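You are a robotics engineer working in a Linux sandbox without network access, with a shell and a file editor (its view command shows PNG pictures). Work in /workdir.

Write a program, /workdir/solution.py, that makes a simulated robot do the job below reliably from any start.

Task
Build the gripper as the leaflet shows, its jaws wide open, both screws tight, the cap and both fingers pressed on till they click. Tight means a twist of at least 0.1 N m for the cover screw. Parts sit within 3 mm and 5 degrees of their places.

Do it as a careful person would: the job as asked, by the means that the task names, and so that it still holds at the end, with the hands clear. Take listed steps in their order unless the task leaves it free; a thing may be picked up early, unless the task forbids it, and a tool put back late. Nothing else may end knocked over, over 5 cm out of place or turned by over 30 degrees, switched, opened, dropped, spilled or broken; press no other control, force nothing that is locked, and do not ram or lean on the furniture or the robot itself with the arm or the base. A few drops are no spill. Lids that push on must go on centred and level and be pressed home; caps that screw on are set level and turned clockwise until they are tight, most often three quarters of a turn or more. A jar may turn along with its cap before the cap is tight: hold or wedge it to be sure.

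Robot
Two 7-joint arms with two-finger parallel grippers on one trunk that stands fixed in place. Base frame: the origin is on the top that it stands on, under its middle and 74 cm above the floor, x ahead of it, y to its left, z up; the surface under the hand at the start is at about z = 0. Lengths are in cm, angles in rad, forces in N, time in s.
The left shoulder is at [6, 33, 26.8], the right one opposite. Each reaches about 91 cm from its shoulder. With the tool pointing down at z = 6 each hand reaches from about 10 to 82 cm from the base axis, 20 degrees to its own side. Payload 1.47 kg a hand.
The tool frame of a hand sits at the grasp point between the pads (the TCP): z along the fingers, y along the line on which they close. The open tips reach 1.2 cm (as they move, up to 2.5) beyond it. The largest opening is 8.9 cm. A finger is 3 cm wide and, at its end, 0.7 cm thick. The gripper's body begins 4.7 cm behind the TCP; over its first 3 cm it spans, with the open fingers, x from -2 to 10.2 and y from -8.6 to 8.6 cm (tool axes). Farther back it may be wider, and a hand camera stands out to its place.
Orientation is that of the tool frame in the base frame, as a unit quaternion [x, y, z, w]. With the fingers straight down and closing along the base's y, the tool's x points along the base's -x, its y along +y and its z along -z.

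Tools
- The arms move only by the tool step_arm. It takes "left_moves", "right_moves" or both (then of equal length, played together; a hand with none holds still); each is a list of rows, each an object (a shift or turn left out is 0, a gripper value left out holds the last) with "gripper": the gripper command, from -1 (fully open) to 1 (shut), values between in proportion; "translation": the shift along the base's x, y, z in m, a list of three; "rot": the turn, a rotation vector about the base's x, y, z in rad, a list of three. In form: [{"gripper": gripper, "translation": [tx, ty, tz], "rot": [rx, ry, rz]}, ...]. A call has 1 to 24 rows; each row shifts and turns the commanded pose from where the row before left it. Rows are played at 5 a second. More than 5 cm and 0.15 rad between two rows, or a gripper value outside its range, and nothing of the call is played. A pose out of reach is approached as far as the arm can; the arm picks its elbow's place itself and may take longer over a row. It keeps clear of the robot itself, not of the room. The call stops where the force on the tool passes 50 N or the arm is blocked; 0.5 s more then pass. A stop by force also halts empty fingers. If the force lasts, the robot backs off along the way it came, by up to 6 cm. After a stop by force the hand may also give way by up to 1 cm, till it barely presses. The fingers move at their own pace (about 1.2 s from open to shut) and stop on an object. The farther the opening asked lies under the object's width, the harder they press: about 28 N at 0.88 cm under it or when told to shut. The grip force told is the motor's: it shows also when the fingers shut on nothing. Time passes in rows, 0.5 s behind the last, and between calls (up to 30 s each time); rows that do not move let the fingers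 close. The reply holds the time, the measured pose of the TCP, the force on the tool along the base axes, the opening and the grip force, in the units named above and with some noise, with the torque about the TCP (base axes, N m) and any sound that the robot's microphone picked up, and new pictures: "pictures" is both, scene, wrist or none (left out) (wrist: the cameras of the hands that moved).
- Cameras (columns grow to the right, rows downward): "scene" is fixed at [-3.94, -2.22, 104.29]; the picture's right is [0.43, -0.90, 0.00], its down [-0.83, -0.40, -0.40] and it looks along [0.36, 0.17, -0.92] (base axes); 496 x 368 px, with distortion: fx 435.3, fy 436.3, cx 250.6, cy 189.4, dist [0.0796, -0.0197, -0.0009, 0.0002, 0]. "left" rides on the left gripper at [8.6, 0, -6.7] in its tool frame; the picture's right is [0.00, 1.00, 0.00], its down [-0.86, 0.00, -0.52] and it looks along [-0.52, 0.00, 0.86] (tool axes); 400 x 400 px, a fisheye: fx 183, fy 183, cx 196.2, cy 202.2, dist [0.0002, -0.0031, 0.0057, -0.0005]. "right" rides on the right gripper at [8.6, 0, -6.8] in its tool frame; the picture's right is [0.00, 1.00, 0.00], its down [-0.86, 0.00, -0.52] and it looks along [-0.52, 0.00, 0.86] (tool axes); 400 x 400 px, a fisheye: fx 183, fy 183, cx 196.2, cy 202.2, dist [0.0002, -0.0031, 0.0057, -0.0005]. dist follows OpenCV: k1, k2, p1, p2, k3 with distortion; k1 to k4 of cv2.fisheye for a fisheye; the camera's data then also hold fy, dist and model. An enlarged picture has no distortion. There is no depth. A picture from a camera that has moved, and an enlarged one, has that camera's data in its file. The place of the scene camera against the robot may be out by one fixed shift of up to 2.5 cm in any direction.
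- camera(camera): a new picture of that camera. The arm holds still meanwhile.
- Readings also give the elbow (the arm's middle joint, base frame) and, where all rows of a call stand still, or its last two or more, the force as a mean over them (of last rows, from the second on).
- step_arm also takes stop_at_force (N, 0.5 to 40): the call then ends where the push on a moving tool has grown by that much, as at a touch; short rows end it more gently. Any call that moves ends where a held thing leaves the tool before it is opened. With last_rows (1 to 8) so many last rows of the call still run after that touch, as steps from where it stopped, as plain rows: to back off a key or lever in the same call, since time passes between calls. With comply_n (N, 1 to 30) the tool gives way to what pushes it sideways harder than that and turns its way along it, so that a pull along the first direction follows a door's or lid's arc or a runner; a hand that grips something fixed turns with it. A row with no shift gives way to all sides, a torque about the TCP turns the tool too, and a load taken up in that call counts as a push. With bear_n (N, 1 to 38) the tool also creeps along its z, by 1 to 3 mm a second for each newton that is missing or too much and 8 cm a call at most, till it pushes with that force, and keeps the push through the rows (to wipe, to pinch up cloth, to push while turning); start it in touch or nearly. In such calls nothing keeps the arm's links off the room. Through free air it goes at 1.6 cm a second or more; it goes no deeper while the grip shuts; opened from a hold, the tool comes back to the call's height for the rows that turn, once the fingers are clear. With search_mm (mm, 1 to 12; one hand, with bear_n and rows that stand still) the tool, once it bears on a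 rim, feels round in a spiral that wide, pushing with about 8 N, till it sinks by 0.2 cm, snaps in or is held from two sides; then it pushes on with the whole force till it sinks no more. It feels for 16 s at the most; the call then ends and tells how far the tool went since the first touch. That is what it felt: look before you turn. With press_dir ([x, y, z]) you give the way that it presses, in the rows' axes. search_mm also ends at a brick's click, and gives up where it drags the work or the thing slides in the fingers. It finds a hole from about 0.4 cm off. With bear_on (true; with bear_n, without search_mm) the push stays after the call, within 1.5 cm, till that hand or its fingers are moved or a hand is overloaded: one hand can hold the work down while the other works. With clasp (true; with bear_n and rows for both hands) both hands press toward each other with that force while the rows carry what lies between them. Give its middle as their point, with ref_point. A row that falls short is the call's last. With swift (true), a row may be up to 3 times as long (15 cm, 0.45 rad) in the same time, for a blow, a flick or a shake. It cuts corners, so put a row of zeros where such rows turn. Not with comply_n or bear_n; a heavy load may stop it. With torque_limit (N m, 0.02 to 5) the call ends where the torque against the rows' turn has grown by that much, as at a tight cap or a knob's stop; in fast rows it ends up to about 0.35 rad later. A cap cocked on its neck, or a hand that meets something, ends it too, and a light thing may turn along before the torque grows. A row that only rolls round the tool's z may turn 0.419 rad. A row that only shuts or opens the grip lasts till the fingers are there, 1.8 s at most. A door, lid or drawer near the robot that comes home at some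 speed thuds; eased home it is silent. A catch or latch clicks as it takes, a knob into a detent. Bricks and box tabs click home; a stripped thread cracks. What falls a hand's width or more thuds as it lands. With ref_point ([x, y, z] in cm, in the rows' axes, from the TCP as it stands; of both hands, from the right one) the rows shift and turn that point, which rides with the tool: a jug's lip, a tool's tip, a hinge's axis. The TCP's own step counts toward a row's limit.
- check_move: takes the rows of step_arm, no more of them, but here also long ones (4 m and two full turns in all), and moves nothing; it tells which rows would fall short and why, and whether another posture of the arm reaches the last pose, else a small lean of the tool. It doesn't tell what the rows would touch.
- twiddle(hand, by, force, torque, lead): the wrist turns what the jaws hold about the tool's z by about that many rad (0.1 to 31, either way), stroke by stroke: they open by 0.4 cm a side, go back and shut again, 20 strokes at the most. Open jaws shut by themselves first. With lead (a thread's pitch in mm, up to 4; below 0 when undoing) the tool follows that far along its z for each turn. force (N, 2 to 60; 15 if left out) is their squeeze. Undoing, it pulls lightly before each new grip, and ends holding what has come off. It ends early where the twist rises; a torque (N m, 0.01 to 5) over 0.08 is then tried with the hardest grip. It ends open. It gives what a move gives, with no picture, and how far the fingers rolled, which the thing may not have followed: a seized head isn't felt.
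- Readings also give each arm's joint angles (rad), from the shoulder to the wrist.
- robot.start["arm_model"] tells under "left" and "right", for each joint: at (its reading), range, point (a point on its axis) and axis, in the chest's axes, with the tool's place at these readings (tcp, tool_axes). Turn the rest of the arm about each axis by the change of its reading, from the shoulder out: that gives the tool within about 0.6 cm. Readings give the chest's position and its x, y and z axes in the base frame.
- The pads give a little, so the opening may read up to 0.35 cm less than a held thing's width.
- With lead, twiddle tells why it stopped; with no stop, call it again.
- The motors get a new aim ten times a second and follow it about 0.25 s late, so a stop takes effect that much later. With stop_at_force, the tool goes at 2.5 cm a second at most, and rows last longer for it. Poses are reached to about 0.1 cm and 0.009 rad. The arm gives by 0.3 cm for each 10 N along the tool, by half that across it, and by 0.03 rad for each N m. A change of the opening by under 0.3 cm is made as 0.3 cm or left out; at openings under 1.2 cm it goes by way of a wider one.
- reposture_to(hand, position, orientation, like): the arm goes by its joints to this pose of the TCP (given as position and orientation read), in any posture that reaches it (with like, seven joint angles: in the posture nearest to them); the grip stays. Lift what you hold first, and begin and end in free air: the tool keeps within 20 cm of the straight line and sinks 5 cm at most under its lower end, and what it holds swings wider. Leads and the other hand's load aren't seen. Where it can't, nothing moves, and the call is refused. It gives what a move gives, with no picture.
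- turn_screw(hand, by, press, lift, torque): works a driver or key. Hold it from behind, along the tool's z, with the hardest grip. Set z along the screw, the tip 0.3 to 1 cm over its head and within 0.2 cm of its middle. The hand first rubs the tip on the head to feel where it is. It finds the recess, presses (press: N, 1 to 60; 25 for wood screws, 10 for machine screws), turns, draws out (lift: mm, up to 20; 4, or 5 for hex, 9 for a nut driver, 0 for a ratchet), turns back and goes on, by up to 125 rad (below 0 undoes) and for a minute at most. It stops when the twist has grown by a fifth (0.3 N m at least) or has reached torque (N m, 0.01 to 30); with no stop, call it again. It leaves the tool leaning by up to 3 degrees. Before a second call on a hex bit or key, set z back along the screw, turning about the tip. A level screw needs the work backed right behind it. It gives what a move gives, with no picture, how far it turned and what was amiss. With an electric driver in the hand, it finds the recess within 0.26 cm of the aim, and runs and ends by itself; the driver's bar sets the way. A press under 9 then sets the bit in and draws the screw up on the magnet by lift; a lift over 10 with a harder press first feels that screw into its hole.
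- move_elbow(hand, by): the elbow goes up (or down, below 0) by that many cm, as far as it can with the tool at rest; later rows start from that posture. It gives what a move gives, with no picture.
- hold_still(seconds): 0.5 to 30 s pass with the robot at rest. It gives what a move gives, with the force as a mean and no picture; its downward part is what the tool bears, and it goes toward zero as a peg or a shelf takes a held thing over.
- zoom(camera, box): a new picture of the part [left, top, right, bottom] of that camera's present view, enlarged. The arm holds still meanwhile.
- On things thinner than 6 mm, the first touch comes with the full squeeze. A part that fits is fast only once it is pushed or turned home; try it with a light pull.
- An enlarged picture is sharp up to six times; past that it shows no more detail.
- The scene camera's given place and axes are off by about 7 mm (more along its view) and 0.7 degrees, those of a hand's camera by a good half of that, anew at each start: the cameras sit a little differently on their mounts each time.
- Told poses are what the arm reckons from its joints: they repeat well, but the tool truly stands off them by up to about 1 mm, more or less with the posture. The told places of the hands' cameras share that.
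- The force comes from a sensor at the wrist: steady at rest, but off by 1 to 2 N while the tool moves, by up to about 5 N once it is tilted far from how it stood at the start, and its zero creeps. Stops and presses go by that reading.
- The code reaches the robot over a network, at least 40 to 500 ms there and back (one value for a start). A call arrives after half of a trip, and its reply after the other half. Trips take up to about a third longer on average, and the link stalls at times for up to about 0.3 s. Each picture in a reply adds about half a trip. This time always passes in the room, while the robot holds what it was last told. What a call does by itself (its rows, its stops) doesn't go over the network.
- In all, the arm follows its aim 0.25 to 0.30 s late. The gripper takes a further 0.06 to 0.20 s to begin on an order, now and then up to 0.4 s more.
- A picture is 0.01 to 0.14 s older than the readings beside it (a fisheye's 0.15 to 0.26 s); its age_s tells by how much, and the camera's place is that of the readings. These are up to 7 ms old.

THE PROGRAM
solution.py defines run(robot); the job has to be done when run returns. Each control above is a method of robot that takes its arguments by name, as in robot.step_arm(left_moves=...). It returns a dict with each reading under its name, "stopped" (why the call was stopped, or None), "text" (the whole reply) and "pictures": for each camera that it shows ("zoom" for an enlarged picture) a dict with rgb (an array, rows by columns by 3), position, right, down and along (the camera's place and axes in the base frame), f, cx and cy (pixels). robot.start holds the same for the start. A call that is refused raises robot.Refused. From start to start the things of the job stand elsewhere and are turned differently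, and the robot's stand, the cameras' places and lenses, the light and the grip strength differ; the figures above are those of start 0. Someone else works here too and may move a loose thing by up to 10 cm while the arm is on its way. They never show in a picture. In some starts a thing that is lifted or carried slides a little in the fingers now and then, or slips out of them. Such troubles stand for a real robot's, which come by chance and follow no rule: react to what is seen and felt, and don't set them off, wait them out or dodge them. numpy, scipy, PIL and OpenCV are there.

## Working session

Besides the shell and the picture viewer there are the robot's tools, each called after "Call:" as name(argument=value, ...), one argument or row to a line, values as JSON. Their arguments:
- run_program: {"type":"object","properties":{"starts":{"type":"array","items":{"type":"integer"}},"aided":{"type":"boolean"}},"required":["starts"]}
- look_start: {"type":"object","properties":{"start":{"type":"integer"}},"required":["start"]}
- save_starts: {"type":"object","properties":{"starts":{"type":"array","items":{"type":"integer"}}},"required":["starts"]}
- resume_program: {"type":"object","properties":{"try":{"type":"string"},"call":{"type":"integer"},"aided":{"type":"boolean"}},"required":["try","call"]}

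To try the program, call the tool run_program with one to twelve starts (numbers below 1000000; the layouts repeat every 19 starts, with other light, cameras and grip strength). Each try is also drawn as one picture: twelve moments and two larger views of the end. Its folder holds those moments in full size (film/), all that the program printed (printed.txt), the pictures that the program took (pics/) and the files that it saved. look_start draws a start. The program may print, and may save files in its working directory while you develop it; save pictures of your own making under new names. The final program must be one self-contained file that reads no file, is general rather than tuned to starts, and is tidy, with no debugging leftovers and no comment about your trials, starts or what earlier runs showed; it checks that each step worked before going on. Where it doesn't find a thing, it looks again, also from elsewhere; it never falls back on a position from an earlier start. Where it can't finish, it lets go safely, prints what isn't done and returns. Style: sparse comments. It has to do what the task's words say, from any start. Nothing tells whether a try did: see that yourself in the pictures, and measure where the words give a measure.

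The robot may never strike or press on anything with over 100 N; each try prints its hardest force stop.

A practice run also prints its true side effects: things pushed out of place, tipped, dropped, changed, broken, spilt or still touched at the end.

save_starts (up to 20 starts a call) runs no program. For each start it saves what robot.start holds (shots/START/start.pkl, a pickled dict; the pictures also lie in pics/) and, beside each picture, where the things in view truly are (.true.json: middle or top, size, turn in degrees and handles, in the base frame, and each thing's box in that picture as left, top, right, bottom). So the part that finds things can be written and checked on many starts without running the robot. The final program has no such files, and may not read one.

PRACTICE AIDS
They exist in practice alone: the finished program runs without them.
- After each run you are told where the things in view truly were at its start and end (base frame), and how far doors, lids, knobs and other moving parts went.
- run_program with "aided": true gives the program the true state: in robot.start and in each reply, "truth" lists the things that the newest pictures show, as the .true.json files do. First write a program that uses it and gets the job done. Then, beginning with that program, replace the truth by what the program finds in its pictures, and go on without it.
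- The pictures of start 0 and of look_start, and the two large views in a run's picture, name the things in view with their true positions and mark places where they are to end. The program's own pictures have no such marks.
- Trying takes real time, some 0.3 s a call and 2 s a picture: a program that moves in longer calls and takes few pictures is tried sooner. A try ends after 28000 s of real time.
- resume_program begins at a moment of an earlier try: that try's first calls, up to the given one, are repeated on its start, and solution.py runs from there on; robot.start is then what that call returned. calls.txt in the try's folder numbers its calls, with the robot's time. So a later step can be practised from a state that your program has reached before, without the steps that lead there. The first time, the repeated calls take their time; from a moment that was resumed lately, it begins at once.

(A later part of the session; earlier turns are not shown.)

```bash
cd /workdir && cat src/e_motion.py
```

```text
# ---------------------------------------------------------------- kinematics and clearance

WIDEST = 8.9
NO_LOAD = np.zeros((0, 4))


def tip_reach(gap):
    """How far the fingertips stand out beyond the TCP."""
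    return np.sqrt(25 - (gap - 2.1) ** 2 / 4) - 2.48


def jaw_balls(gap):
    """The two jaws as balls (x, y, z, radius) in the tool frame."""
    tip, half, balls = tip_reach(gap), gap / 2, []
    for s in (-1, 1):
        balls += [(x, s * (half + 0.33), tip - z, 0.33)
                  for x in (-1.2, -0.6, 0, 0.6, 1.2) for z in (0.33, 0.9, 1.6, 2.5, 3.5)]
        balls += [(x, s * (half + y), tip - 0.1, 0.1) for x in (-1.42, 1.42) for y in (0.1, 0.55)]
        balls += [(x, s * (half + 0.9), tip - z, 0.32) for x in (-0.45, 0.45) for z in (1.15, 2, 3)]
        balls += [(x, s * (half + 0.8), tip - z, 0.8) for x in (-0.6, 0.6) for z in (4.6, 5.8)]
        balls += [(0, s * (half + 2.3), tip - 5.8, 1.0), (0, s * (4.2 + 0.39 * gap), tip - 6.8, 1.1)]
    return np.array(balls)


PALM_BALLS = np.array(
    [(0, y, -6.7, 2.1) for y in (-3.3, 0, 3.3)] + [(0, y, -9.7, 3.0) for y in (-2.4, 2.4)]
    + [(8.5, 0, -7.5, 2.0), (5.5, 0, -9.5, 1.2), (-4.2, 0, -8.5, 2.0), (-4.2, 0, -10.8, 2.0)]
    + [(0, 0, -z, 4.5) for z in (13.5, 17, 21, 25)])


def hand_balls(gap):
    return np.vstack([jaw_balls(gap), PALM_BALLS])


def hand_screens(tool, gap):
    return [(PALM, tool)] + [(JAW, tool @ turn(Z, a) @ shift(0, gap / 2, tip_reach(gap))) for a in (0, PI)]


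def hand_blocks(tool, gap):
    found = blocks_of([prism(rect(-6.3, 10.6, -2.5, 2.5), -13, -5.3), rod(4.6, -30, -11)], tool)
    return found + [b for shape, T in hand_screens(tool, gap) for b in blocks_of(shape.solids, T)]


def placed(poses, balls):
    """The balls at each of the poses."""
    centres = balls[:, :3] @ poses[:, :3, :3].transpose(0, 2, 1) + poses[:, None, :3, 3]
    return np.concatenate([centres, np.broadcast_to(balls[:, 3:], centres.shape[:2] + (1,))], 2)


def block(x0, x1, y0, y1, z0, z1):
    low, high = np.array([x0, y0, z0], float), np.array([x1, y1, z1], float)
    return pose((low + high) / 2), (high - low) / 2, False


def blocks_of(solids, T):
    """Solids as obstacles: pose, half sizes, whether round."""
    blocks = []
    for s in solids:
        if not s["cut"]:
            low, high = np.r_[s["outline"].min(0), s["z"][0]], np.r_[s["outline"].max(0), s["z"][1]]
            blocks.append((T @ pose((low + high) / 2), (high - low) / 2, "r" in s))
    return blocks


def distances(balls, blocks):
    """For each set of balls, its least distance from the blocks (4 cm at most)."""
    least = np.full(len(balls), 4.0)
    low = (balls[..., :3] - balls[..., 3:]).reshape(-1, 3).min(0) - 4
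    high = (balls[..., :3] + balls[..., 3:]).reshape(-1, 3).max(0) + 4
    for T, half, is_round in blocks:
        extent = np.abs(T[:3, :3]) @ half
        if (T[:3, 3] + extent < low).any() or (T[:3, 3] - extent > high).any():
            continue
        p = np.abs((balls[..., :3] - T[:3, 3]) @ T[:3, :3])
        d = np.stack([np.hypot(p[..., 0], p[..., 1]) - half[0], p[..., 2] - half[2]], -1) if is_round else p - half
        distance = np.sqrt((np.maximum(d, 0) ** 2).sum(-1)) + np.minimum(d.max(-1), 0)
        least = np.minimum(least, (distance - balls[..., 3]).min(-1))
    return least


def clearance(balls, blocks):
    """The same, with the table as a further block."""
    return np.minimum((balls[..., 2] - balls[..., 3]).min(-1), distances(balls, blocks))


class Arm:
    def __init__(self, model, chest):
        self.zero, self.limits = np.array(model["at"]), np.array(model["range"]) + (0.05, -0.05)
        self.points, self.axes = np.array(model["point"]) + chest, unit(np.array(model["axis"]))
        self.tcp = pose(np.add(model["tcp"], chest), Rotation.from_matrix(np.transpose(model["tool_axes"])).as_matrix())
        self.foot = self.points[0] * (1, 1, 0)
        shoulder, top, elbow, wrist = self.points[[0, 2, 3, 4]]
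        bend = wrist + self.axes[4] * ((elbow - wrist) @ self.axes[4])
        self.link_balls = {
            2: [(*c, 7.5) for c in np.linspace(shoulder, top, 5)[2:]] + [(*(elbow + k * self.axes[3]), 6) for k in (-5, 5)],
            4: [(*c, 5.5) for c in np.linspace(bend, wrist, 7)] + [(*(wrist + k * self.axes[5]), 5) for k in (-4.5, 4.5)]}

    def frames(self, q):
        """For each posture, how each link has moved from the model's posture."""
        angles = np.atleast_2d(q) - self.zero
        steps = np.tile(np.eye(4), angles.shape + (1, 1))
        steps[..., :3, :3] = Rotation.from_rotvec((angles[..., None] * self.axes).reshape(-1, 3)).as_matrix().reshape(-1, 7, 3, 3)
        steps[..., :3, 3] = self.points - np.einsum("njab,jb->nja", steps[..., :3, :3], self.points)
        for j in range(1, 7):
            steps[:, j] = steps[:, j - 1] @ steps[:, j]
        return steps

    def tool(self, q):
        return self.frames(q)[:, 6] @ self.tcp

    def balls(self, q):
        frames = self.frames(q)
        return np.concatenate([placed(frames[:, j], np.array(b)) for j, b in self.link_balls.items()], 1)

    def solve(self, goals, q, rounds=40, relax=0.1):
        """Postures for the tool poses, found from the seeds q, and which of them arrive."""
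        q = np.array(q, float)
        for k in range(rounds + 1):
            frames = self.frames(q)
            T = frames[:, 6] @ self.tcp
            error = np.c_[(goals[..., :3, 3] - T[:, :3, 3]) / 30,
                          Rotation.from_matrix(goals[..., :3, :3] @ T[:, :3, :3].transpose(0, 2, 1)).as_rotvec()]
            if k == rounds:
                return q, norm(error, axis=1) < 0.003
            axes = np.einsum("njab,jb->nja", frames[..., :3, :3], self.axes)
            points = np.einsum("njab,jb->nja", frames[..., :3, :3], self.points) + frames[..., :3, 3]
            J = np.concatenate([np.cross(axes, T[:, None, :3, 3] - points) / 30, axes], 2).transpose(0, 2, 1)
            ease = -relax * self.strain(q, slope=True).clip(-2, 2) * (k < rounds - 8)
            wanted = error - np.einsum("nij,nj->ni", J, ease)
            pull = np.linalg.solve(J @ J.transpose(0, 2, 1) + 0.002 * np.eye(6), wanted[..., None])[..., 0]
            step = ease + np.einsum("nij,ni->nj", J, pull)
            q = (q + step / np.maximum(1, np.abs(step).max(1, keepdims=True) / 0.5)).clip(*self.limits.T)

    def strain(self, q, slope=False):
        """How awkward a posture is: a twisted upper arm, joints near their stops."""
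        over = q - q.clip(self.limits[:, 0] + 0.35, self.limits[:, 1] - 0.35)
        twist = np.array([0, 0, 0.5, 0, 0.05, 0, 0])
        return 2 * twist * q + 12 * over if slope else (twist * q ** 2 + 6 * over ** 2).sum(-1)

    def stretch(self, tools):
        """Roughly how far the wrist would be outside its easy reach."""
        out = norm(tools[..., :3, 3] - 24.7 * tools[..., :3, 2] - self.points[0], axis=-1)
        return np.maximum(0, np.maximum(out - 66, 25 - out))

    def seeds(self, goal, now):
        swing = heading(goal[:3, 3] - self.foot) * self.axes[0, 2]
        rough = [(swing, 0, 0, 2.0, a, b, c) for a, b in ((0, 1.2), (-1.5, 1.2), (1.5, 1.2), (0, -0.6), (-2.6, 0.8), (2.6, 0.8))
                 for c in (-2.1, 0, 2.1)]
        return np.vstack([now, rough]).clip(*self.limits.T)


COLUMN = Shape([rod(6.4, 0, 1.3), rod(4.9, 1.3, 15), rod(6.8, 15, 34)], 5, 0.2)
STAND = Shape([rod(5.6, 0, 10), prism(rect(-9, 6.5, -3.2, 3.2), 9, 13), rod(3.5, 13, 100, (-2, 0))], 5, 0.2)
ROBOT = [(COLUMN, shift(6, -33)), (COLUMN, shift(6, 33)), (STAND, np.eye(4))]
COLUMNS = [b for shape, T in ROBOT[:2] for b in blocks_of(shape.solids, T)]
TRUNK = blocks_of(STAND.solids, np.eye(4))


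class Rig:
    """The robot, with the aims last given to it."""

    def __init__(self, robot):
        self.robot, self.state = robot, dict(robot.start)
        chest = np.array(self.state["chest position"])
        self.arms = {h: Arm(robot.start["arm_model"][h], chest) for h in HANDS}
        self.aim = {h: self.tool(h) for h in HANDS}
        self.mount = {h: np.eye(4) for h in HANDS}
        self.lens = {h: inv(self.tool(h)) @ View(robot.start["pictures"][h], self.mount[h]).told for h in HANDS}
        self.load = {h: NO_LOAD for h in HANDS}
        self.random, self.heard = np.random.default_rng(0), ""

    def call(self, name, **arguments):
        try:
            reply = getattr(self.robot, name)(**arguments)
        except self.robot.Refused as refusal:
            raise Refusal(refusal) from None
        self.state.update(reply)
        self.heard += reply.get("heard") or ""
        called(name, arguments, reply)
        if "left the tool" in (reply["stopped"] or ""):
            self.aim = {h: self.tool(h) for h in HANDS}
            raise Failed("a thing left the jaws")
        return reply

    def tool(self, hand):
        return pose(self.state[hand + "_position"], Rotation.from_quat(self.state[hand + "_orientation"]).as_matrix())

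    def joints(self, hand):
        return np.array(self.state[hand + "_joint angles"])

    def gap(self, hand):
        return self.state[hand + "_finger_gap"]

    def force(self, hand):
        return np.array(self.state[hand + "_wrist_force"])

    def eye(self, hand):
        """The camera's pose in the tool frame."""
        return self.lens[hand] @ self.mount[hand]

    # ---- straight moves

    def line(self, hand, goal, step=4.0, **options):
        """Moves straight to the goal in rows of 'step' cm; returns why it stopped, if it did."""
        start = self.aim[hand]
        whole = gap_between(start, goal)
        n = int(max(1, np.ceil(norm(whole[:3]) / step), np.ceil(norm(whole[3:]) / np.clip(0.1 * step, 0.02, 0.13))))
        marks = np.round(np.outer(np.arange(n + 1) / n, whole * (0.01, 0.01, 0.01, 1, 1, 1)), 4)
        rows = [{"translation": d[:3].tolist(), "rot": d[3:].tolist()} for d in np.round(np.diff(marks, axis=0), 4)]
        for k in range(0, n, 24):
            stopped = self.call("step_arm", **{hand + "_moves": rows[k:k + 24]}, **options)["stopped"]
            if stopped:
                self.aim[hand] = self.tool(hand)
                if "row's line" in stopped:
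                    way = unit(whole[:3])
                    self.aim[hand][:3, 3] = start[:3, 3] + way * ((self.tool(hand) - start)[:3, 3] @ way)
                    self.aim[hand][:3, :3] = (start if norm(whole[3:]) < 0.01 else self.tool(hand))[:3, :3]
                return stopped
        self.aim[hand] = nudged(start, marks[-1] * (100, 100, 100, 1, 1, 1))
        short = gap_between(self.tool(hand), self.aim[hand])
        if norm(short[:3]) > 1.0 or norm(short[3:]) > 0.08:
            self.aim[hand] = self.tool(hand)
            return "fell short"
        return None

    def feel_in(self, hand, force):
        """Bears down and feels round for the way in."""
        reply = self.call("step_arm", **{hand + "_moves": [{}] * 3}, bear_n=force, search_mm=2, press_dir=[0, 0, -1])
        self.aim[hand] = self.tool(hand)
        return reply

    def jaws(self, hand, gap):
        """Opens or shuts to this gap; 0 is the hardest grip."""
        self.call("step_arm", **{hand + "_moves": [{"gripper": float(np.clip(1 - 2 * gap / WIDEST, -1, 1))}]})

    def rest(self, hand, rows=2):
        self.call("step_arm", **{hand + "_moves": [{}] * rows})

    # ---- planned moves

    def room(self, hand, q, blocks, gap=None, alone=False):
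        """Clearance of arm, hand and load in each posture, from the blocks and from the robot itself."""
        arm, second = self.arms[hand], other(hand)
        own = np.vstack([hand_balls(self.gap(hand) if gap is None else gap), self.load[hand]])
        hands, links = placed(arm.tool(q), own), arm.balls(q)
        least = np.minimum(clearance(hands, blocks + COLUMNS + TRUNK), clearance(links, blocks + TRUNK))
        least = np.minimum(least, clearance(links[:, 7:], COLUMNS))
        stout = hands[:, own[:, 3] > 0.9]
        theirs = np.vstack([self.arms[second].balls(self.joints(second))[0],
                            placed(self.tool(second)[None], np.vstack([PALM_BALLS, self.load[second]]))[0]])[None]
        for a, b in [(stout, links[:, :5])] + ([] if alone else [(np.concatenate([stout, links], 1), theirs)]):
            apart = norm(a[:, :, None, :3] - b[:, None, :, :3], axis=-1) - a[:, :, None, 3] - b[:, None, :, 3]
            least = np.minimum(least, apart.min((1, 2)))
        return least

    def postures(self, hand, poses, blocks, gap=None, margin=0.0, alone=False):
        """Postures for the first pose from which the others follow in straight moves, easiest first, with costs."""
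        arm, now = self.arms[hand], self.joints(hand)
        q, good = arm.solve(poses[0], arm.seeds(poses[0], now))
        q = q[good]
        if not len(q):
            return []
        q = q[np.unique(np.round(q / 0.4), axis=0, return_index=True)[1]]
        good, cost, after = self.room(hand, q, blocks, gap, alone) > margin, arm.strain(q), q
        for T in poses[1:]:
            before = after
            after, arrives = arm.solve(T, before, 12)
            good &= arrives & (np.abs(after - before).max(1) < 1.2) & (self.room(hand, after, [], gap, alone) > -0.5)
            good &= clearance(arm.balls(after), blocks) > 0
            cost = np.maximum(cost, arm.strain(after))
        cost = cost + 0.12 * norm(q - now, axis=1) + 0.6 * (np.abs(after[:, 5]) < 0.2)
        return [(cost[i], q[i]) for i in np.argsort(cost) if good[i]]

    def route(self, hand, goal, blocks):
        """Postures that lead to the goal posture in clear joint moves, or None."""
        arm, start = self.arms[hand], self.joints(hand)
        ends = self.room(hand, np.array([start, goal]), blocks)

        def clear(a, b, margin):
            q = np.linspace(a, b, 4 + int(np.abs(b - a).max() / 0.05))
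            at = arm.tool(q)[:, :3, 3]
            needed = np.minimum(margin, np.min([min(e, 0.8 * e) - 0.1 + 0.08 * margin * norm(at - arm.tool(p)[0, :3, 3], axis=1)
                                                for e, p in zip(ends, (start, goal))], axis=0))
            return (self.room(hand, q, blocks) > needed).all()

        def withdrawn(q, rise, inward):
            T = arm.tool(q)[0]
            return arm.solve(shift(*rise * (Z + inward * unit((arm.foot - T[:3, 3]) * (1, 1, 0)))) @ T, [q], 12)[0][0]

        if clear(start, goal, 2.5):
            return [goal]
        for attempt in range(100):
            rise, inward = (5, 10, 16, 22)[attempt % 4], (0, 0.5)[attempt // 4 % 2]
            path = [withdrawn(start, rise, inward), withdrawn(goal, rise, inward), goal]
            if attempt % 50 >= 8:
                between = (path[0] + path[1]) / 2 + self.random.normal(0, 0.2 + 0.012 * (attempt % 50), 7)
                path.insert(1, between.clip(*arm.limits.T))
            if all(clear(a, b, 2.5 if attempt < 50 else 1.2) for a, b in zip([start] + path, path)):
                return path
        return None

    def travel(self, hand, goal, q, blocks):
        """Goes through free air to the goal pose, in posture q. Tells whether it arrived."""
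        arm, path = self.arms[hand], self.route(hand, q, blocks)
        if path is None:
            return False
        for end in path:
            start = self.joints(hand)
            pieces = 1 + int(np.abs(end - start).max() / 1.3)
            for k, like in enumerate(np.linspace(start, end, pieces + 1)[1:], 1):
                T = goal if end is q and k == pieces else arm.tool(like)[0]
                try:
                    reply = self.call("reposture_to", hand=hand, position=T[:3, 3].tolist(), like=like.tolist(),
                                      orientation=Rotation.from_matrix(T[:3, :3]).as_quat().tolist())
                except Refusal as refusal:
                    trace("refused", hand, like, refusal)
                    return False
                trace("travel", hand, np.abs(self.joints(hand) - like).max(), gap_between(self.tool(hand), T), reply["time"], reply["stopped"])
                self.aim[hand] = self.tool(hand) if reply["stopped"] else T
                if reply["stopped"]:
                    return False
        return True

    def reach(self, hand, poses, blocks, gap=None):
        """Travels to the first pose, in a posture fit for the others."""
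        return any(self.travel(hand, poses[0], q, blocks) for _, q in self.postures(hand, poses, blocks, gap)[:4])

    # ---- pictures

    def snap(self, hand, point, half):
        """An enlarged picture from the hand's camera, of what lies within 'half' cm of the point."""
        fisheye = self.robot.start["pictures"][hand]
        p = carry(inv(self.tool(hand) @ self.eye(hand)), point)
        centre = np.array([fisheye["cx"], fisheye["cy"]]) + fisheye["f"] * unit(p[:2]) * angle_between(p, Z)
        size = np.clip(fisheye["f"] * np.arctan(half / norm(p)), 33, 110)
        centre = centre.clip(size, np.array(fisheye["rgb"].shape[1::-1]) - size)
        box = np.round(np.r_[centre - size, centre + size]).astype(int).tolist()
        view = View(self.call("zoom", camera=hand, box=box)["pictures"]["zoom"], self.mount[hand])
        view.screens = ROBOT + [screen for h in HANDS for screen in hand_screens(self.tool(h), self.gap(h))]
        keep(view, self, hand)
        return view

    def viewpoint(self, hand, point, distance, yaw, lean, above=0.14):
        """The tool pose whose camera sees the point, clear of the jaws, leaning so far from the vertical."""
        eye = self.eye(hand)
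        sight = eye[:3, :3] @ turn(X, above)[:3, 2]
        T = tool_down(yaw, angle_between(sight, Z) - lean)
        return pose(point - carry(T, eye[:3, 3] + sight * distance), T[:3, :3])
```

```bash
cd /workdir && cat src/f_scene.py
```

```text
# ---------------------------------------------------------------- what lies where

FREE = (1.0, 1.0, 1.0, 0.5, 0.5, 0.5)
LYING = (1.0, 1.0, 0.2, 0.1, 0.1, 0.5)
FLAT = (1.0, 1.0, 0.1, 0.004, 0.004, 0.3)
SLIDING = (0.4, 0.05, 0.03, 0.005, 0.005, 0.02)
SCANS = ((36, (9, 27, 45, 61)), (30, (0, 18, 36, 54)), (41, (5, 22, 40, 57)))
SMALL = (SLIDE, PINION, SCREW, BUSH, CAP, FINGER, PAD)


class Thing:
    """A thing at pose T; once it is built in, 'seat' is its pose on the body."""

    def __init__(self, kind, T, sure=1.0):
        self.kind, self.T, self.sure = kind, T, sure
        self.seat, self.seen_by, self.fast = None, None, False

    @property
    def middle(self):
        return carry(self.T, self.kind.shape.middle)


class Scene:
    """The things found so far, and the looking for them."""

    def __init__(self, rig):
        self.rig, self.things, self.hints, self.duds, self.lost = rig, [], [], [], []
        self.driver_rest, self.body_astray = None, False

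    def one(self, kind):
        return next((t for t in self.things if t.kind is kind), None)

    def built(self):
        return [t for t in self.things if t.seat is not None]

    def assembly(self):
        T = self.one(BODY).T
        return Model([(t.kind.shape, t.seat) for t in self.built()], shift(*T[:2, 3]) @ turn(Z, heading(T[:3, 0])), FLAT)

    def move_body(self, T):
        for thing in self.built():
            thing.T = T @ thing.seat

    def register(self, views, models=(), slack=0.6, wobble=0.05):
        """Corrects the pose of the assembly from the pictures, fitting the other models along with it."""
        whole = self.assembly()
        for reach in (slack, 0.08) if views else ():
            views = fit(views, [*models, whole], reach, wobble=wobble)
        sketch(views, [*models, whole], "compare")
        trace("  body", show6(gap_between(whole.prior, whole.T)), whole.share, whole.least, "drift", views and views[-1].drift)
        self.body_astray = whole.share < 0.5
        if self.body_astray:
            raise Failed("the body is not where it was")
        self.move_body(whole.T)
        return views

    def jaw(self, member):
        """The built parts that slide as one with this one."""
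        return [t for t in self.built() if t.kind in (SLIDE, FINGER, PAD) and t.seat[0, 3] * member.seat[0, 3] > 0]

    def measure_jaw(self, views, member, slack, screens=()):
        """Corrects where a jaw stands on the body; tells whether it was seen."""
        riders, body = self.jaw(member), self.one(BODY).T
        model = Model([(t.kind.shape, inv(member.seat) @ t.seat) for t in riders], member.T, SLIDING, body)
        for reach in (slack, 0.08):
            fit(views, [model], reach, self.screens(riders) + list(screens), 0.001)
        trace("  jaw", show6(gap_between(member.seat, inv(body) @ model.T)), model.share, model.length)
        for thing, (_, T) in zip(riders, model.placed()) if model.share > 0.5 else ():
            thing.T, thing.seat = T, inv(body) @ T
        return model.share > 0.5

    def blocks(self, without=()):
        leaflet = self.one(LEAFLET)
        if leaflet is None:
            return [block(0, 60, -100, 100, 0, 12), block(42, 60, -100, 100, 0, 27), block(56, 90, -100, 100, 0, 100)]
        foot, ys = leaflet.T[:3, 3], [t.middle[1] for t in self.things]
        upright = pose(foot, turn(Z, heading(leaflet.T[:3, 0]))[:3, :3])
        found = blocks_of([prism(rect(-21, 21, 13, 19.5), 0, 24), prism(rect(-21, 21, 6.5, 13), 0, 11)], upright)
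        found += [block(foot[0] + 20, 150, -150, 150, 0, 100), block(20, 90, max(max(ys) + 20, foot[1] + 58), 150, 0, 27)]
        return found + [b for t in self.things if t not in without for b in blocks_of(t.kind.bulk, t.T)]

    def screens(self, without=()):
        return [(t.kind.shape, t.T) for t in self.things if t not in without and t.kind not in (BOARD, TRAY)]

    def floor_at(self, point, margin=0.0):
        """The height of what a thing would lie on there."""
        for board in self.things:
            if board.kind in (BOARD, TRAY) and (np.abs(carry(inv(board.T), point)[:2]) < board.kind.shape.high[:2] + margin).all():
                return BOARD_TOP
        return 0.0

    def floors(self, point, margin):
        return sorted({self.floor_at(point, -margin), self.floor_at(point, margin)})

    # ---- getting pictures

    def go_first(self, hand, poses, blocks, gap=None):
        """Travels to the easiest of the first few poses that the arm can take."""
        ranked = []
        for rank, T in poses:
            ranked += [(rank + cost, T, q) for cost, q in self.rig.postures(hand, [T], blocks, gap, 0.7)[:2]]
            if len(ranked) >= 7:
                break
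        arrived = any(self.rig.travel(hand, T, q, blocks) for _, T, q in sorted(ranked, key=lambda r: r[0])[:5])
        if not arrived: trace("NO POSE", hand, len(poses), len(ranked))
        return arrived

    def park(self, hand):
        side, foot = (1 if hand == "left" else -1), self.rig.arms[hand].foot
        poses = [(0.2 * k, pose(foot) @ turn(Z, side * swing) @ shift(32, 0, 42) @ tool_down(PI + twist))
                 for k, swing in enumerate((0.9, 0.6, 1.2)) for twist in (0, -1.5, 1.5)]
        return any(norm((self.rig.tool(hand) - T)[:3, 3]) < 2 for _, T in poses) or self.go_first(hand, poses, self.blocks())

    def take_view(self, hand, point, spread, distance, leans, earlier=(), target=(), avoid=()):
        """Brings the camera to where it sees the point, from a side apart from the earlier eyes."""
        rig, blocks = self.rig, self.blocks() + list(avoid)
        choices = [(0.3 * i + 0.5 * j, rig.viewpoint(hand, point, distance * far, yaw, lean))
                   for i, lean in enumerate(leans) for j, far in enumerate((1, 1.3, 1.7, 2.2)) for yaw in np.arange(18) * PI / 9]
        tools = np.array([T for _, T in choices])
        free = clearance(placed(tools, hand_balls(rig.gap(hand))), blocks + COLUMNS + TRUNK) > 1.5
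        free &= rig.arms[hand].stretch(tools) < 4
        eyes = (tools @ rig.eye(hand))[:, :3, 3]
        hidden = np.zeros((4, len(eyes)), bool)
        for shape, T in ROBOT + self.screens(target) + hand_screens(rig.tool(other(hand)), rig.gap(other(hand))):
            back = inv(T)
            for row, off in zip(hidden, np.array([X, -X, Y, -Y]) * spread):
                row |= shape.hides(np.tile(carry(back, point + off), (len(eyes), 1)), carry(back, eyes))
        poses = []
        for i in np.flatnonzero(free & (hidden.sum(0) < 3)):
            (rank, T), sight = choices[i], eyes[i] - point
            apart = min([angle_between(sight, eye - point) for eye in earlier] + [1.2])
            poses.append((rank + hidden[:, i].sum() + 2.5 * (1.2 - apart) ** 2 + 0.25 * norm(gap_between(rig.tool(hand), T)[3:]), T))
        return self.go_first(hand, sorted(poses, key=lambda p: p[0]), blocks)

    def look(self, hand, point, half, stands, target=()):
        """Pictures of the point from several sides; a stand is a distance and the leans to try."""
        views = []
        for distance, *leans in stands:
            if self.take_view(hand, point, min(1.0, half / 3), distance, leans, [v.camera[:3, 3] for v in views], target):
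                views.append(self.rig.snap(hand, point, half))
        return views

    def sweep(self, hand, x, y):
        """Three pictures of a strip of the table, from high above it."""
        rig = self.rig
        poses = [(0, rig.viewpoint(hand, np.array([x, y, 0]), 43, yaw, 0, 0.33)) for yaw in (-PI / 2, PI / 2)]
        if not self.go_first(hand, poses, self.blocks()):
            return []
        return [rig.snap(hand, np.array([at, y, 0]), 15.5) for at in (x - 23, x, x + 22)]

    def overview(self, hand, y):
        """A wide picture toward the back of the table."""
        point = np.array([56, y, 11])
        poses = [(0, self.rig.viewpoint(hand, point, 48, yaw, lean)) for yaw, lean in ((0, 0.75), (0.3, 0.7), (-0.3, 0.7), (0, 0.6))]
        return [self.rig.snap(hand, point, 33)] if self.go_first(hand, poses, self.blocks()) else []

    # ---- finding things in pictures

    def best_fit(self, views, kind, poses, places, grain, leeway, screens=(), tries=3, wobble=0.1, alone=False):
        models = [Model(kind.shape, T, leeway) for _, T in search(views, kind.shape, poses, places, grain)[:tries]]
        return max((self.rated(views, kind, m, 1.5 * grain, screens, wobble, alone) for m in models), key=lambda m: m.worth)

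    def rated(self, views, kind, model, slack, screens=(), wobble=0.1, alone=False):
        fit(views, [model], slack, screens, wobble)
        model.tint = tint(views, kind, model.T, alone)
        model.worth = model.gain * min(1, model.tint / 0.5) - 1e3 * (model.tint < 0.15)
        return model

    def find_big(self, views, kind, places, grain, yaws):
        """Adds the thing, if it is still missing and the pictures show it at one of the places."""
        if self.one(kind):
            return
        height, likely = kind.lying(kind.downs[0]) @ np.r_[kind.shape.middle[:2], 0.7 * kind.shape.high[2], 1], False
        for view in views:
            mask = cv2.blur(np.float32(view.coloured(kind.colour) & ~view.blank), (int(9 * kind.shape.radius),) * 2)
            points = places + height[:3]
            likely |= view.open_to(points, margin=0) & (view.sample(mask, view.project(points)[None])[0] > 0.3)
        if np.any(likely):
            model = self.best_fit(views, kind, [kind.lying(kind.downs[0], a) for a in yaws], places[likely], grain, FLAT, wobble=0.3)
            trace("big", kind.name, show(model.T), model.share, model.gain, model.tint)
            if model.share > 0.5 and model.tint > 0.4:
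                self.things.append(Thing(kind, model.T))

    def blot(self, views, things):
        for view in views:
            for shape, T in ROBOT:
                view.blot(shape.solids[:2], T)
            for thing in things:
                view.blot(thing.kind.bulk[1:4] if thing.kind in (BOARD, TRAY) else thing.kind.bulk, thing.T)

    def candidates(self, views, kinds):
        """What may be things of these kinds in the pictures, the likeliest first, none overlapping another.

        Spots that fit none of them are kept as hints."""
        spots, found, done, kept, foot = [], [], [], [], self.one(LEAFLET).T[:3, 3]
        corners = [p for t in self.things if t.kind in (BOARD, TRAY) for p in carry(t.T, t.kind.shape.hull) if p[2] < 1]
        for view in views:
            pixels, busy = view.busy_spots()
            points = view.on_plane(pixels, 1.2)
            within = (points[:, 0] > -6) & (points[:, 0] < foot[0] + 21) & (np.abs(points[:, 1] - foot[1]) < 60)
            spots += zip(busy[within], points[within])

        def overlap(points, thing):
            return (distances(np.c_[points, np.zeros(len(points))][:, None], blocks_of(thing.kind.bulk, thing.T)) < 0.5).mean()

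        def doubt(point):
            return 0.5 ** sum(any(norm((point - p)[:2]) < 1.2 for p in group) for group in (corners, self.duds))

        for busy, point in sorted(spots, key=lambda s: -s[0]):
            if any(norm(point - p) < 0.9 for _, p in done) or any(t.sure > 0.55 and overlap(point[None], t) for _, t in found):
                continue
            done.append((busy * doubt(point), point))
            near = sorted((v for v in views if v.open_to(point + 0.7 * np.array([X, -X, Y, -Y]), margin=10).mean() > 0.4),
                          key=lambda v: np.abs(v.project(point) - v.half).max())[:2]
            for kind in kinds if near else ():
                (u, v), r = near[0].project(point).astype(int), int(near[0].scale_at(point))
                if (near[0].coloured(kind.colour) & near[0].foreign())[max(0, v - r):v + r, max(0, u - r):u + r].mean() > 0.05:
                    grain, half = np.clip(kind.shape.radius / 12, 0.1, 0.35), 0.85 * kind.shape.radius
                    model = self.best_fit(near, kind, kind.poses(min(0.3, 2 * grain / kind.shape.radius)),
                                          grid(point, half, grain, self.floors(point, half + 1)), grain, LYING, tries=2, alone=True)
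                    if model.share > 0.42 and model.tint > 0.2:
                        sure = model.share * min(1, model.tint / 0.6) * doubt(carry(model.T, kind.shape.middle))
                        found.append((sure * model.worth / len(near), Thing(kind, model.T, sure)))
        for _, thing in sorted(found, key=lambda f: -f[0]):
            if all(overlap(carry(thing.T, thing.kind.shape.points[::5]), t) < 0.4 for t in kept):
                kept.append(thing)
        self.hints = [p for _, p in sorted(done, key=lambda d: -d[0]) if not any(overlap(p[None], t) for t in kept if t.sure > 0.45)]
        return sorted(kept, key=lambda t: -t.sure)

    def add_small(self, views):
        """Adds what the pictures show of the small parts that are missing."""
        missing = {kind: kind.count - sum(t.kind is kind for t in self.things) for kind in SMALL}
        self.blot(views, self.things)
        for thing in self.candidates(views, [kind for kind in SMALL if missing[kind] > 0]):
            trace("candidate", thing.kind.name, thing.middle, thing.sure)
            if missing[thing.kind] > 0 and thing.sure > 0.45:
                missing[thing.kind] -= 1
                self.things.append(thing)

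    def calibrate(self, hand):
        """Corrects the camera's mount from pictures of the body."""
        body = self.one(BODY)
        views = self.look(hand, body.middle + 1.5 * Z, 8, [(24, 0.15, 0.55), (17, 0.85, 0.55), (17, 0.85, 0.55), (20, 0.7, 0.55),
                                                           (17, 0.3, 0.55), (24, 0.85, 0.55)], [body])
        for first in (1.3, 0.9, 1.8) if len(views) > 2 else ():
            model, self.rig.mount[hand][:] = Model(BODY.shape, body.T, FLAT), np.eye(4)
            for slack, wobble in ((first, 0.3), (0.7, 0.2), (0.3, 0.1), (0.1, 0.05)):
                fit(views, [model], slack, wobble=wobble, calibrate=True)
            trace("calibrate", hand, len(views), gap_between(np.eye(4), self.rig.mount[hand]) * (1, 1, 1, 57, 57, 57), show(model.T), model.share)
            if model.share > 0.68:
                body.T = model.T
                return True
        self.rig.mount[hand][:] = np.eye(4)
        return False

    def scan(self, x, ys):
        """Pictures of the whole table from both hands: wide ones, and strips."""
        wide, views = [], []
        for hand, side in (("right", -1), ("left", 1)):
            self.park(other(hand))
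            wide += [] if self.one(LEAFLET) else self.overview(hand, side * (ys[0] + 5))
            views += [view for y in ys for view in self.sweep(hand, x, side * y)]
        self.park("left")
        return wide, views

    def survey(self):
        """Finds the things of the job and calibrates both cameras."""
        across, around, calibrated = np.arange(-6, 7) * 0.07 - PI / 2, np.arange(32) * PI / 32, set()
        for x, ys in SCANS:
            wide, views = self.scan(x, ys)
            self.find_big(wide, LEAFLET, grid((58, 0), (16, 45), 1.2), 1.2, across)
            self.blot(views, self.things)
            self.find_big(views, BODY, grid((32, 0), (20, 45), 0.5), 0.5, around)
            if not self.one(LEAFLET) or not self.one(BODY):
                continue
            for hand in HANDS:
                if hand not in calibrated and self.calibrate(hand):
                    calibrated.add(hand)
                self.park(hand)
            if len(calibrated) < 2:
                self.things.remove(self.one(BODY))
                continue
            self.one(BODY).seat, places = np.eye(4), grid((35, 0), (20, 60), 1)
            self.find_big(views, TRAY, places, 1, across)
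            if self.one(TRAY):
                self.find_big(views, BOARD, places[norm(places - self.one(TRAY).middle, axis=1) > 20], 1, across)
                self.find_big(views, DRIVER, grid(self.one(TRAY).middle, 11, 0.5, [BOARD_TOP]), 0.5, np.arange(96) * PI / 48)
            self.find_big(views, COVER, grid((35, 0), (25, 60), 0.5, [BOARD_TOP]), 0.5, around)
            if all(self.one(kind) for kind in (BOARD, TRAY, DRIVER, COVER)):
                self.driver_rest = self.one(DRIVER).T
                return self.add_small(views)
        raise Failed("the things of the job were not all found")

    # ---- close looks

    def identify(self, views, thing):
        """The pose that fits the close pictures best, as a rated model."""
        kind, point, screens = thing.kind, thing.middle, self.screens([thing])
        grain = np.clip(kind.shape.radius / 14, 0.08, 0.3)
        floors, step = self.floors(point, kind.shape.radius), min(0.25, 2 * grain / kind.shape.radius)
        models = [self.rated(views, kind, Model(kind.shape, thing.T, FREE), 0.4, screens, 0.05)]
        for down in kind.downs:
            models.append(self.best_fit(views, kind, kind.poses(step, [down]), grid(point, 1.0, grain, floors), grain, FREE, screens, 2, 0.05))
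        best = max(models, key=lambda m: m.worth)
        if best.share < 0.72 or kind.settled(best.T) is None:
            places = grid(point, 1.0, 1.5 * grain, floors)
            models.append(self.best_fit(views, kind, kind.any_poses(0.35), places, 1.5 * grain, FREE, screens, 8, 0.05))
        trace("identify", kind.name, *["%.2f/%.1f" % (m.share, m.worth) for m in models])
        return self.rated(views, kind, Model(kind.shape, max(models, key=lambda m: m.worth).T, FREE), 0.1, screens, 0.05)

    def inspect(self, hand, thing):
        """Measures a loose thing from close by; tells whether it is there."""
        half = thing.kind.shape.radius + 2
        stands = [(13 + half, 0.3, 0.1, 0.6), (13 + half, 0.75, 0.5, 0.2), (13 + half, 0.75, 0.5, 0.2)]
        self.park(other(hand))
        views = self.look(hand, thing.middle, half, stands, [thing])
        if len(views) < 2:
            return False
        model = self.identify(views, thing)
        T = thing.kind.settled(model.T)
        free = show(model.T)
        if T is not None:
            model = self.rated(views, thing.kind, Model(thing.kind.shape, T, FLAT), 0.1, self.screens([thing]), 0.05)
        trace("inspect", hand, thing.kind.name, len(views), free, T is not None, show(model.T), "low %.2f" % carry(model.T, thing.kind.shape.hull)[:, 2].min(), model.share, model.tint)
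        sketch(views, [model], "inspect")
        if model.share < 0.48 or model.tint < 0.3:
            return False
        thing.T, thing.seen_by = model.T, hand
        return True

    def nearer_hand(self, point):
        return min(HANDS, key=lambda h: abs(norm((point - self.rig.arms[h].foot)[:2]) - 42))

    def look_around(self, point):
        """Pictures of what lies within some 14 cm of the point."""
        hand = self.nearer_hand(point)
        self.park(other(hand))
        return self.look(hand, point * (1, 1, 0) + Z, 15, [(34, 0.1, 0.3, 0.5), (34, 0.5, 0.3)], self.things)

    def add_missing(self, views, kind, point, half):
        if kind in SMALL:
            return self.add_small(views)
        self.blot(views, self.things)
        self.find_big(views, kind, grid(point, half, 0.5, (0, BOARD_TOP)), 0.5, np.arange(0, kind.period or 2 * PI, 0.07))

    def lose(self, thing):
        self.things.remove(thing)
        self.lost.append((thing.kind, thing.middle))

    def leads(self, kind):
        """Loose things of this kind to look at: those known, then what a wider and wider search brings."""
        def known():
            return sorted((t for t in self.things if t.kind is kind and t.seat is None), key=lambda t: -t.sure)

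        yield from known()
        for entry in [entry for entry in self.lost if entry[0] is kind][::-1]:
            self.lost = [e for e in self.lost if e is not entry]
            self.add_missing(self.look_around(entry[1]), kind, entry[1], 16)
            yield from known()
        for x, ys in (None, None), *SCANS:
            if x:
                self.add_missing(self.scan(x, ys)[1], kind, (35, 0), (30, 65))
                yield from known()
            for point in self.hints[:4] if kind in SMALL else ():
                self.things.append(Thing(kind, shift(*point[:2], self.floor_at(point)) @ kind.lying(kind.downs[0]), 0))
                yield self.things[-1]

    def seek(self, kind):
        """A loose thing of this kind, measured from close by."""
        for thing in self.leads(kind):
            if thing.seen_by or self.inspect(self.nearer_hand(thing.middle), thing):
                return thing
            self.duds.append(thing.middle)
            if thing.sure:
                self.lose(thing)
            else:
                self.things.remove(thing)
        raise Failed(f"no {kind.name} found")

    def find_body_again(self):
        """Measures the body anew, with what is built on it; it may have been moved."""
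        body, top = self.one(BODY), next((t for t in self.built() if t.kind is COVER), self.one(BODY))
        views = self.look_around(body.middle)
        poses = [turn(Z, heading(body.T[:3, 0]) + a) @ top.seat for a in np.arange(-16, 16) * PI / 32]
        if views:
            model = self.best_fit(views, top.kind, poses, grid(body.middle, 13, 0.4), 0.4, FLAT)
            if model.share > 0.45:
                self.move_body(model.T @ inv(top.seat))
        self.register(self.look(self.nearer_hand(body.middle), body.middle + 2 * Z, 9, [(24, 0.3, 0.6), (22, 0.8, 0.5)], self.built()))

    def free_spot(self, radius):
        """A flat place, clear of all things, that both hands reach."""
        body = self.one(BODY).T[:3, 3]
        spots = np.array([p + self.floor_at(p) * Z for p in grid((32, body[1] / 2), (14, 30), 2) if len(self.floors(p, radius + 2)) == 1])
        blocks = self.blocks([self.one(BOARD)]) + COLUMNS + TRUNK
        room = sum(distances(np.c_[spots + h * Z, np.full(len(spots), r)][:, None], blocks) for r, h in ((radius + 1, 0), (radius + 5, 3)))
        strain = sum(np.maximum(0, np.abs(norm(spots - self.rig.arms[h].foot, axis=1) - 44) - 14) for h in HANDS)
        return spots[(room - 0.25 * strain - 0.012 * (spots[:, 0] - 32) ** 2).argmax()]
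```

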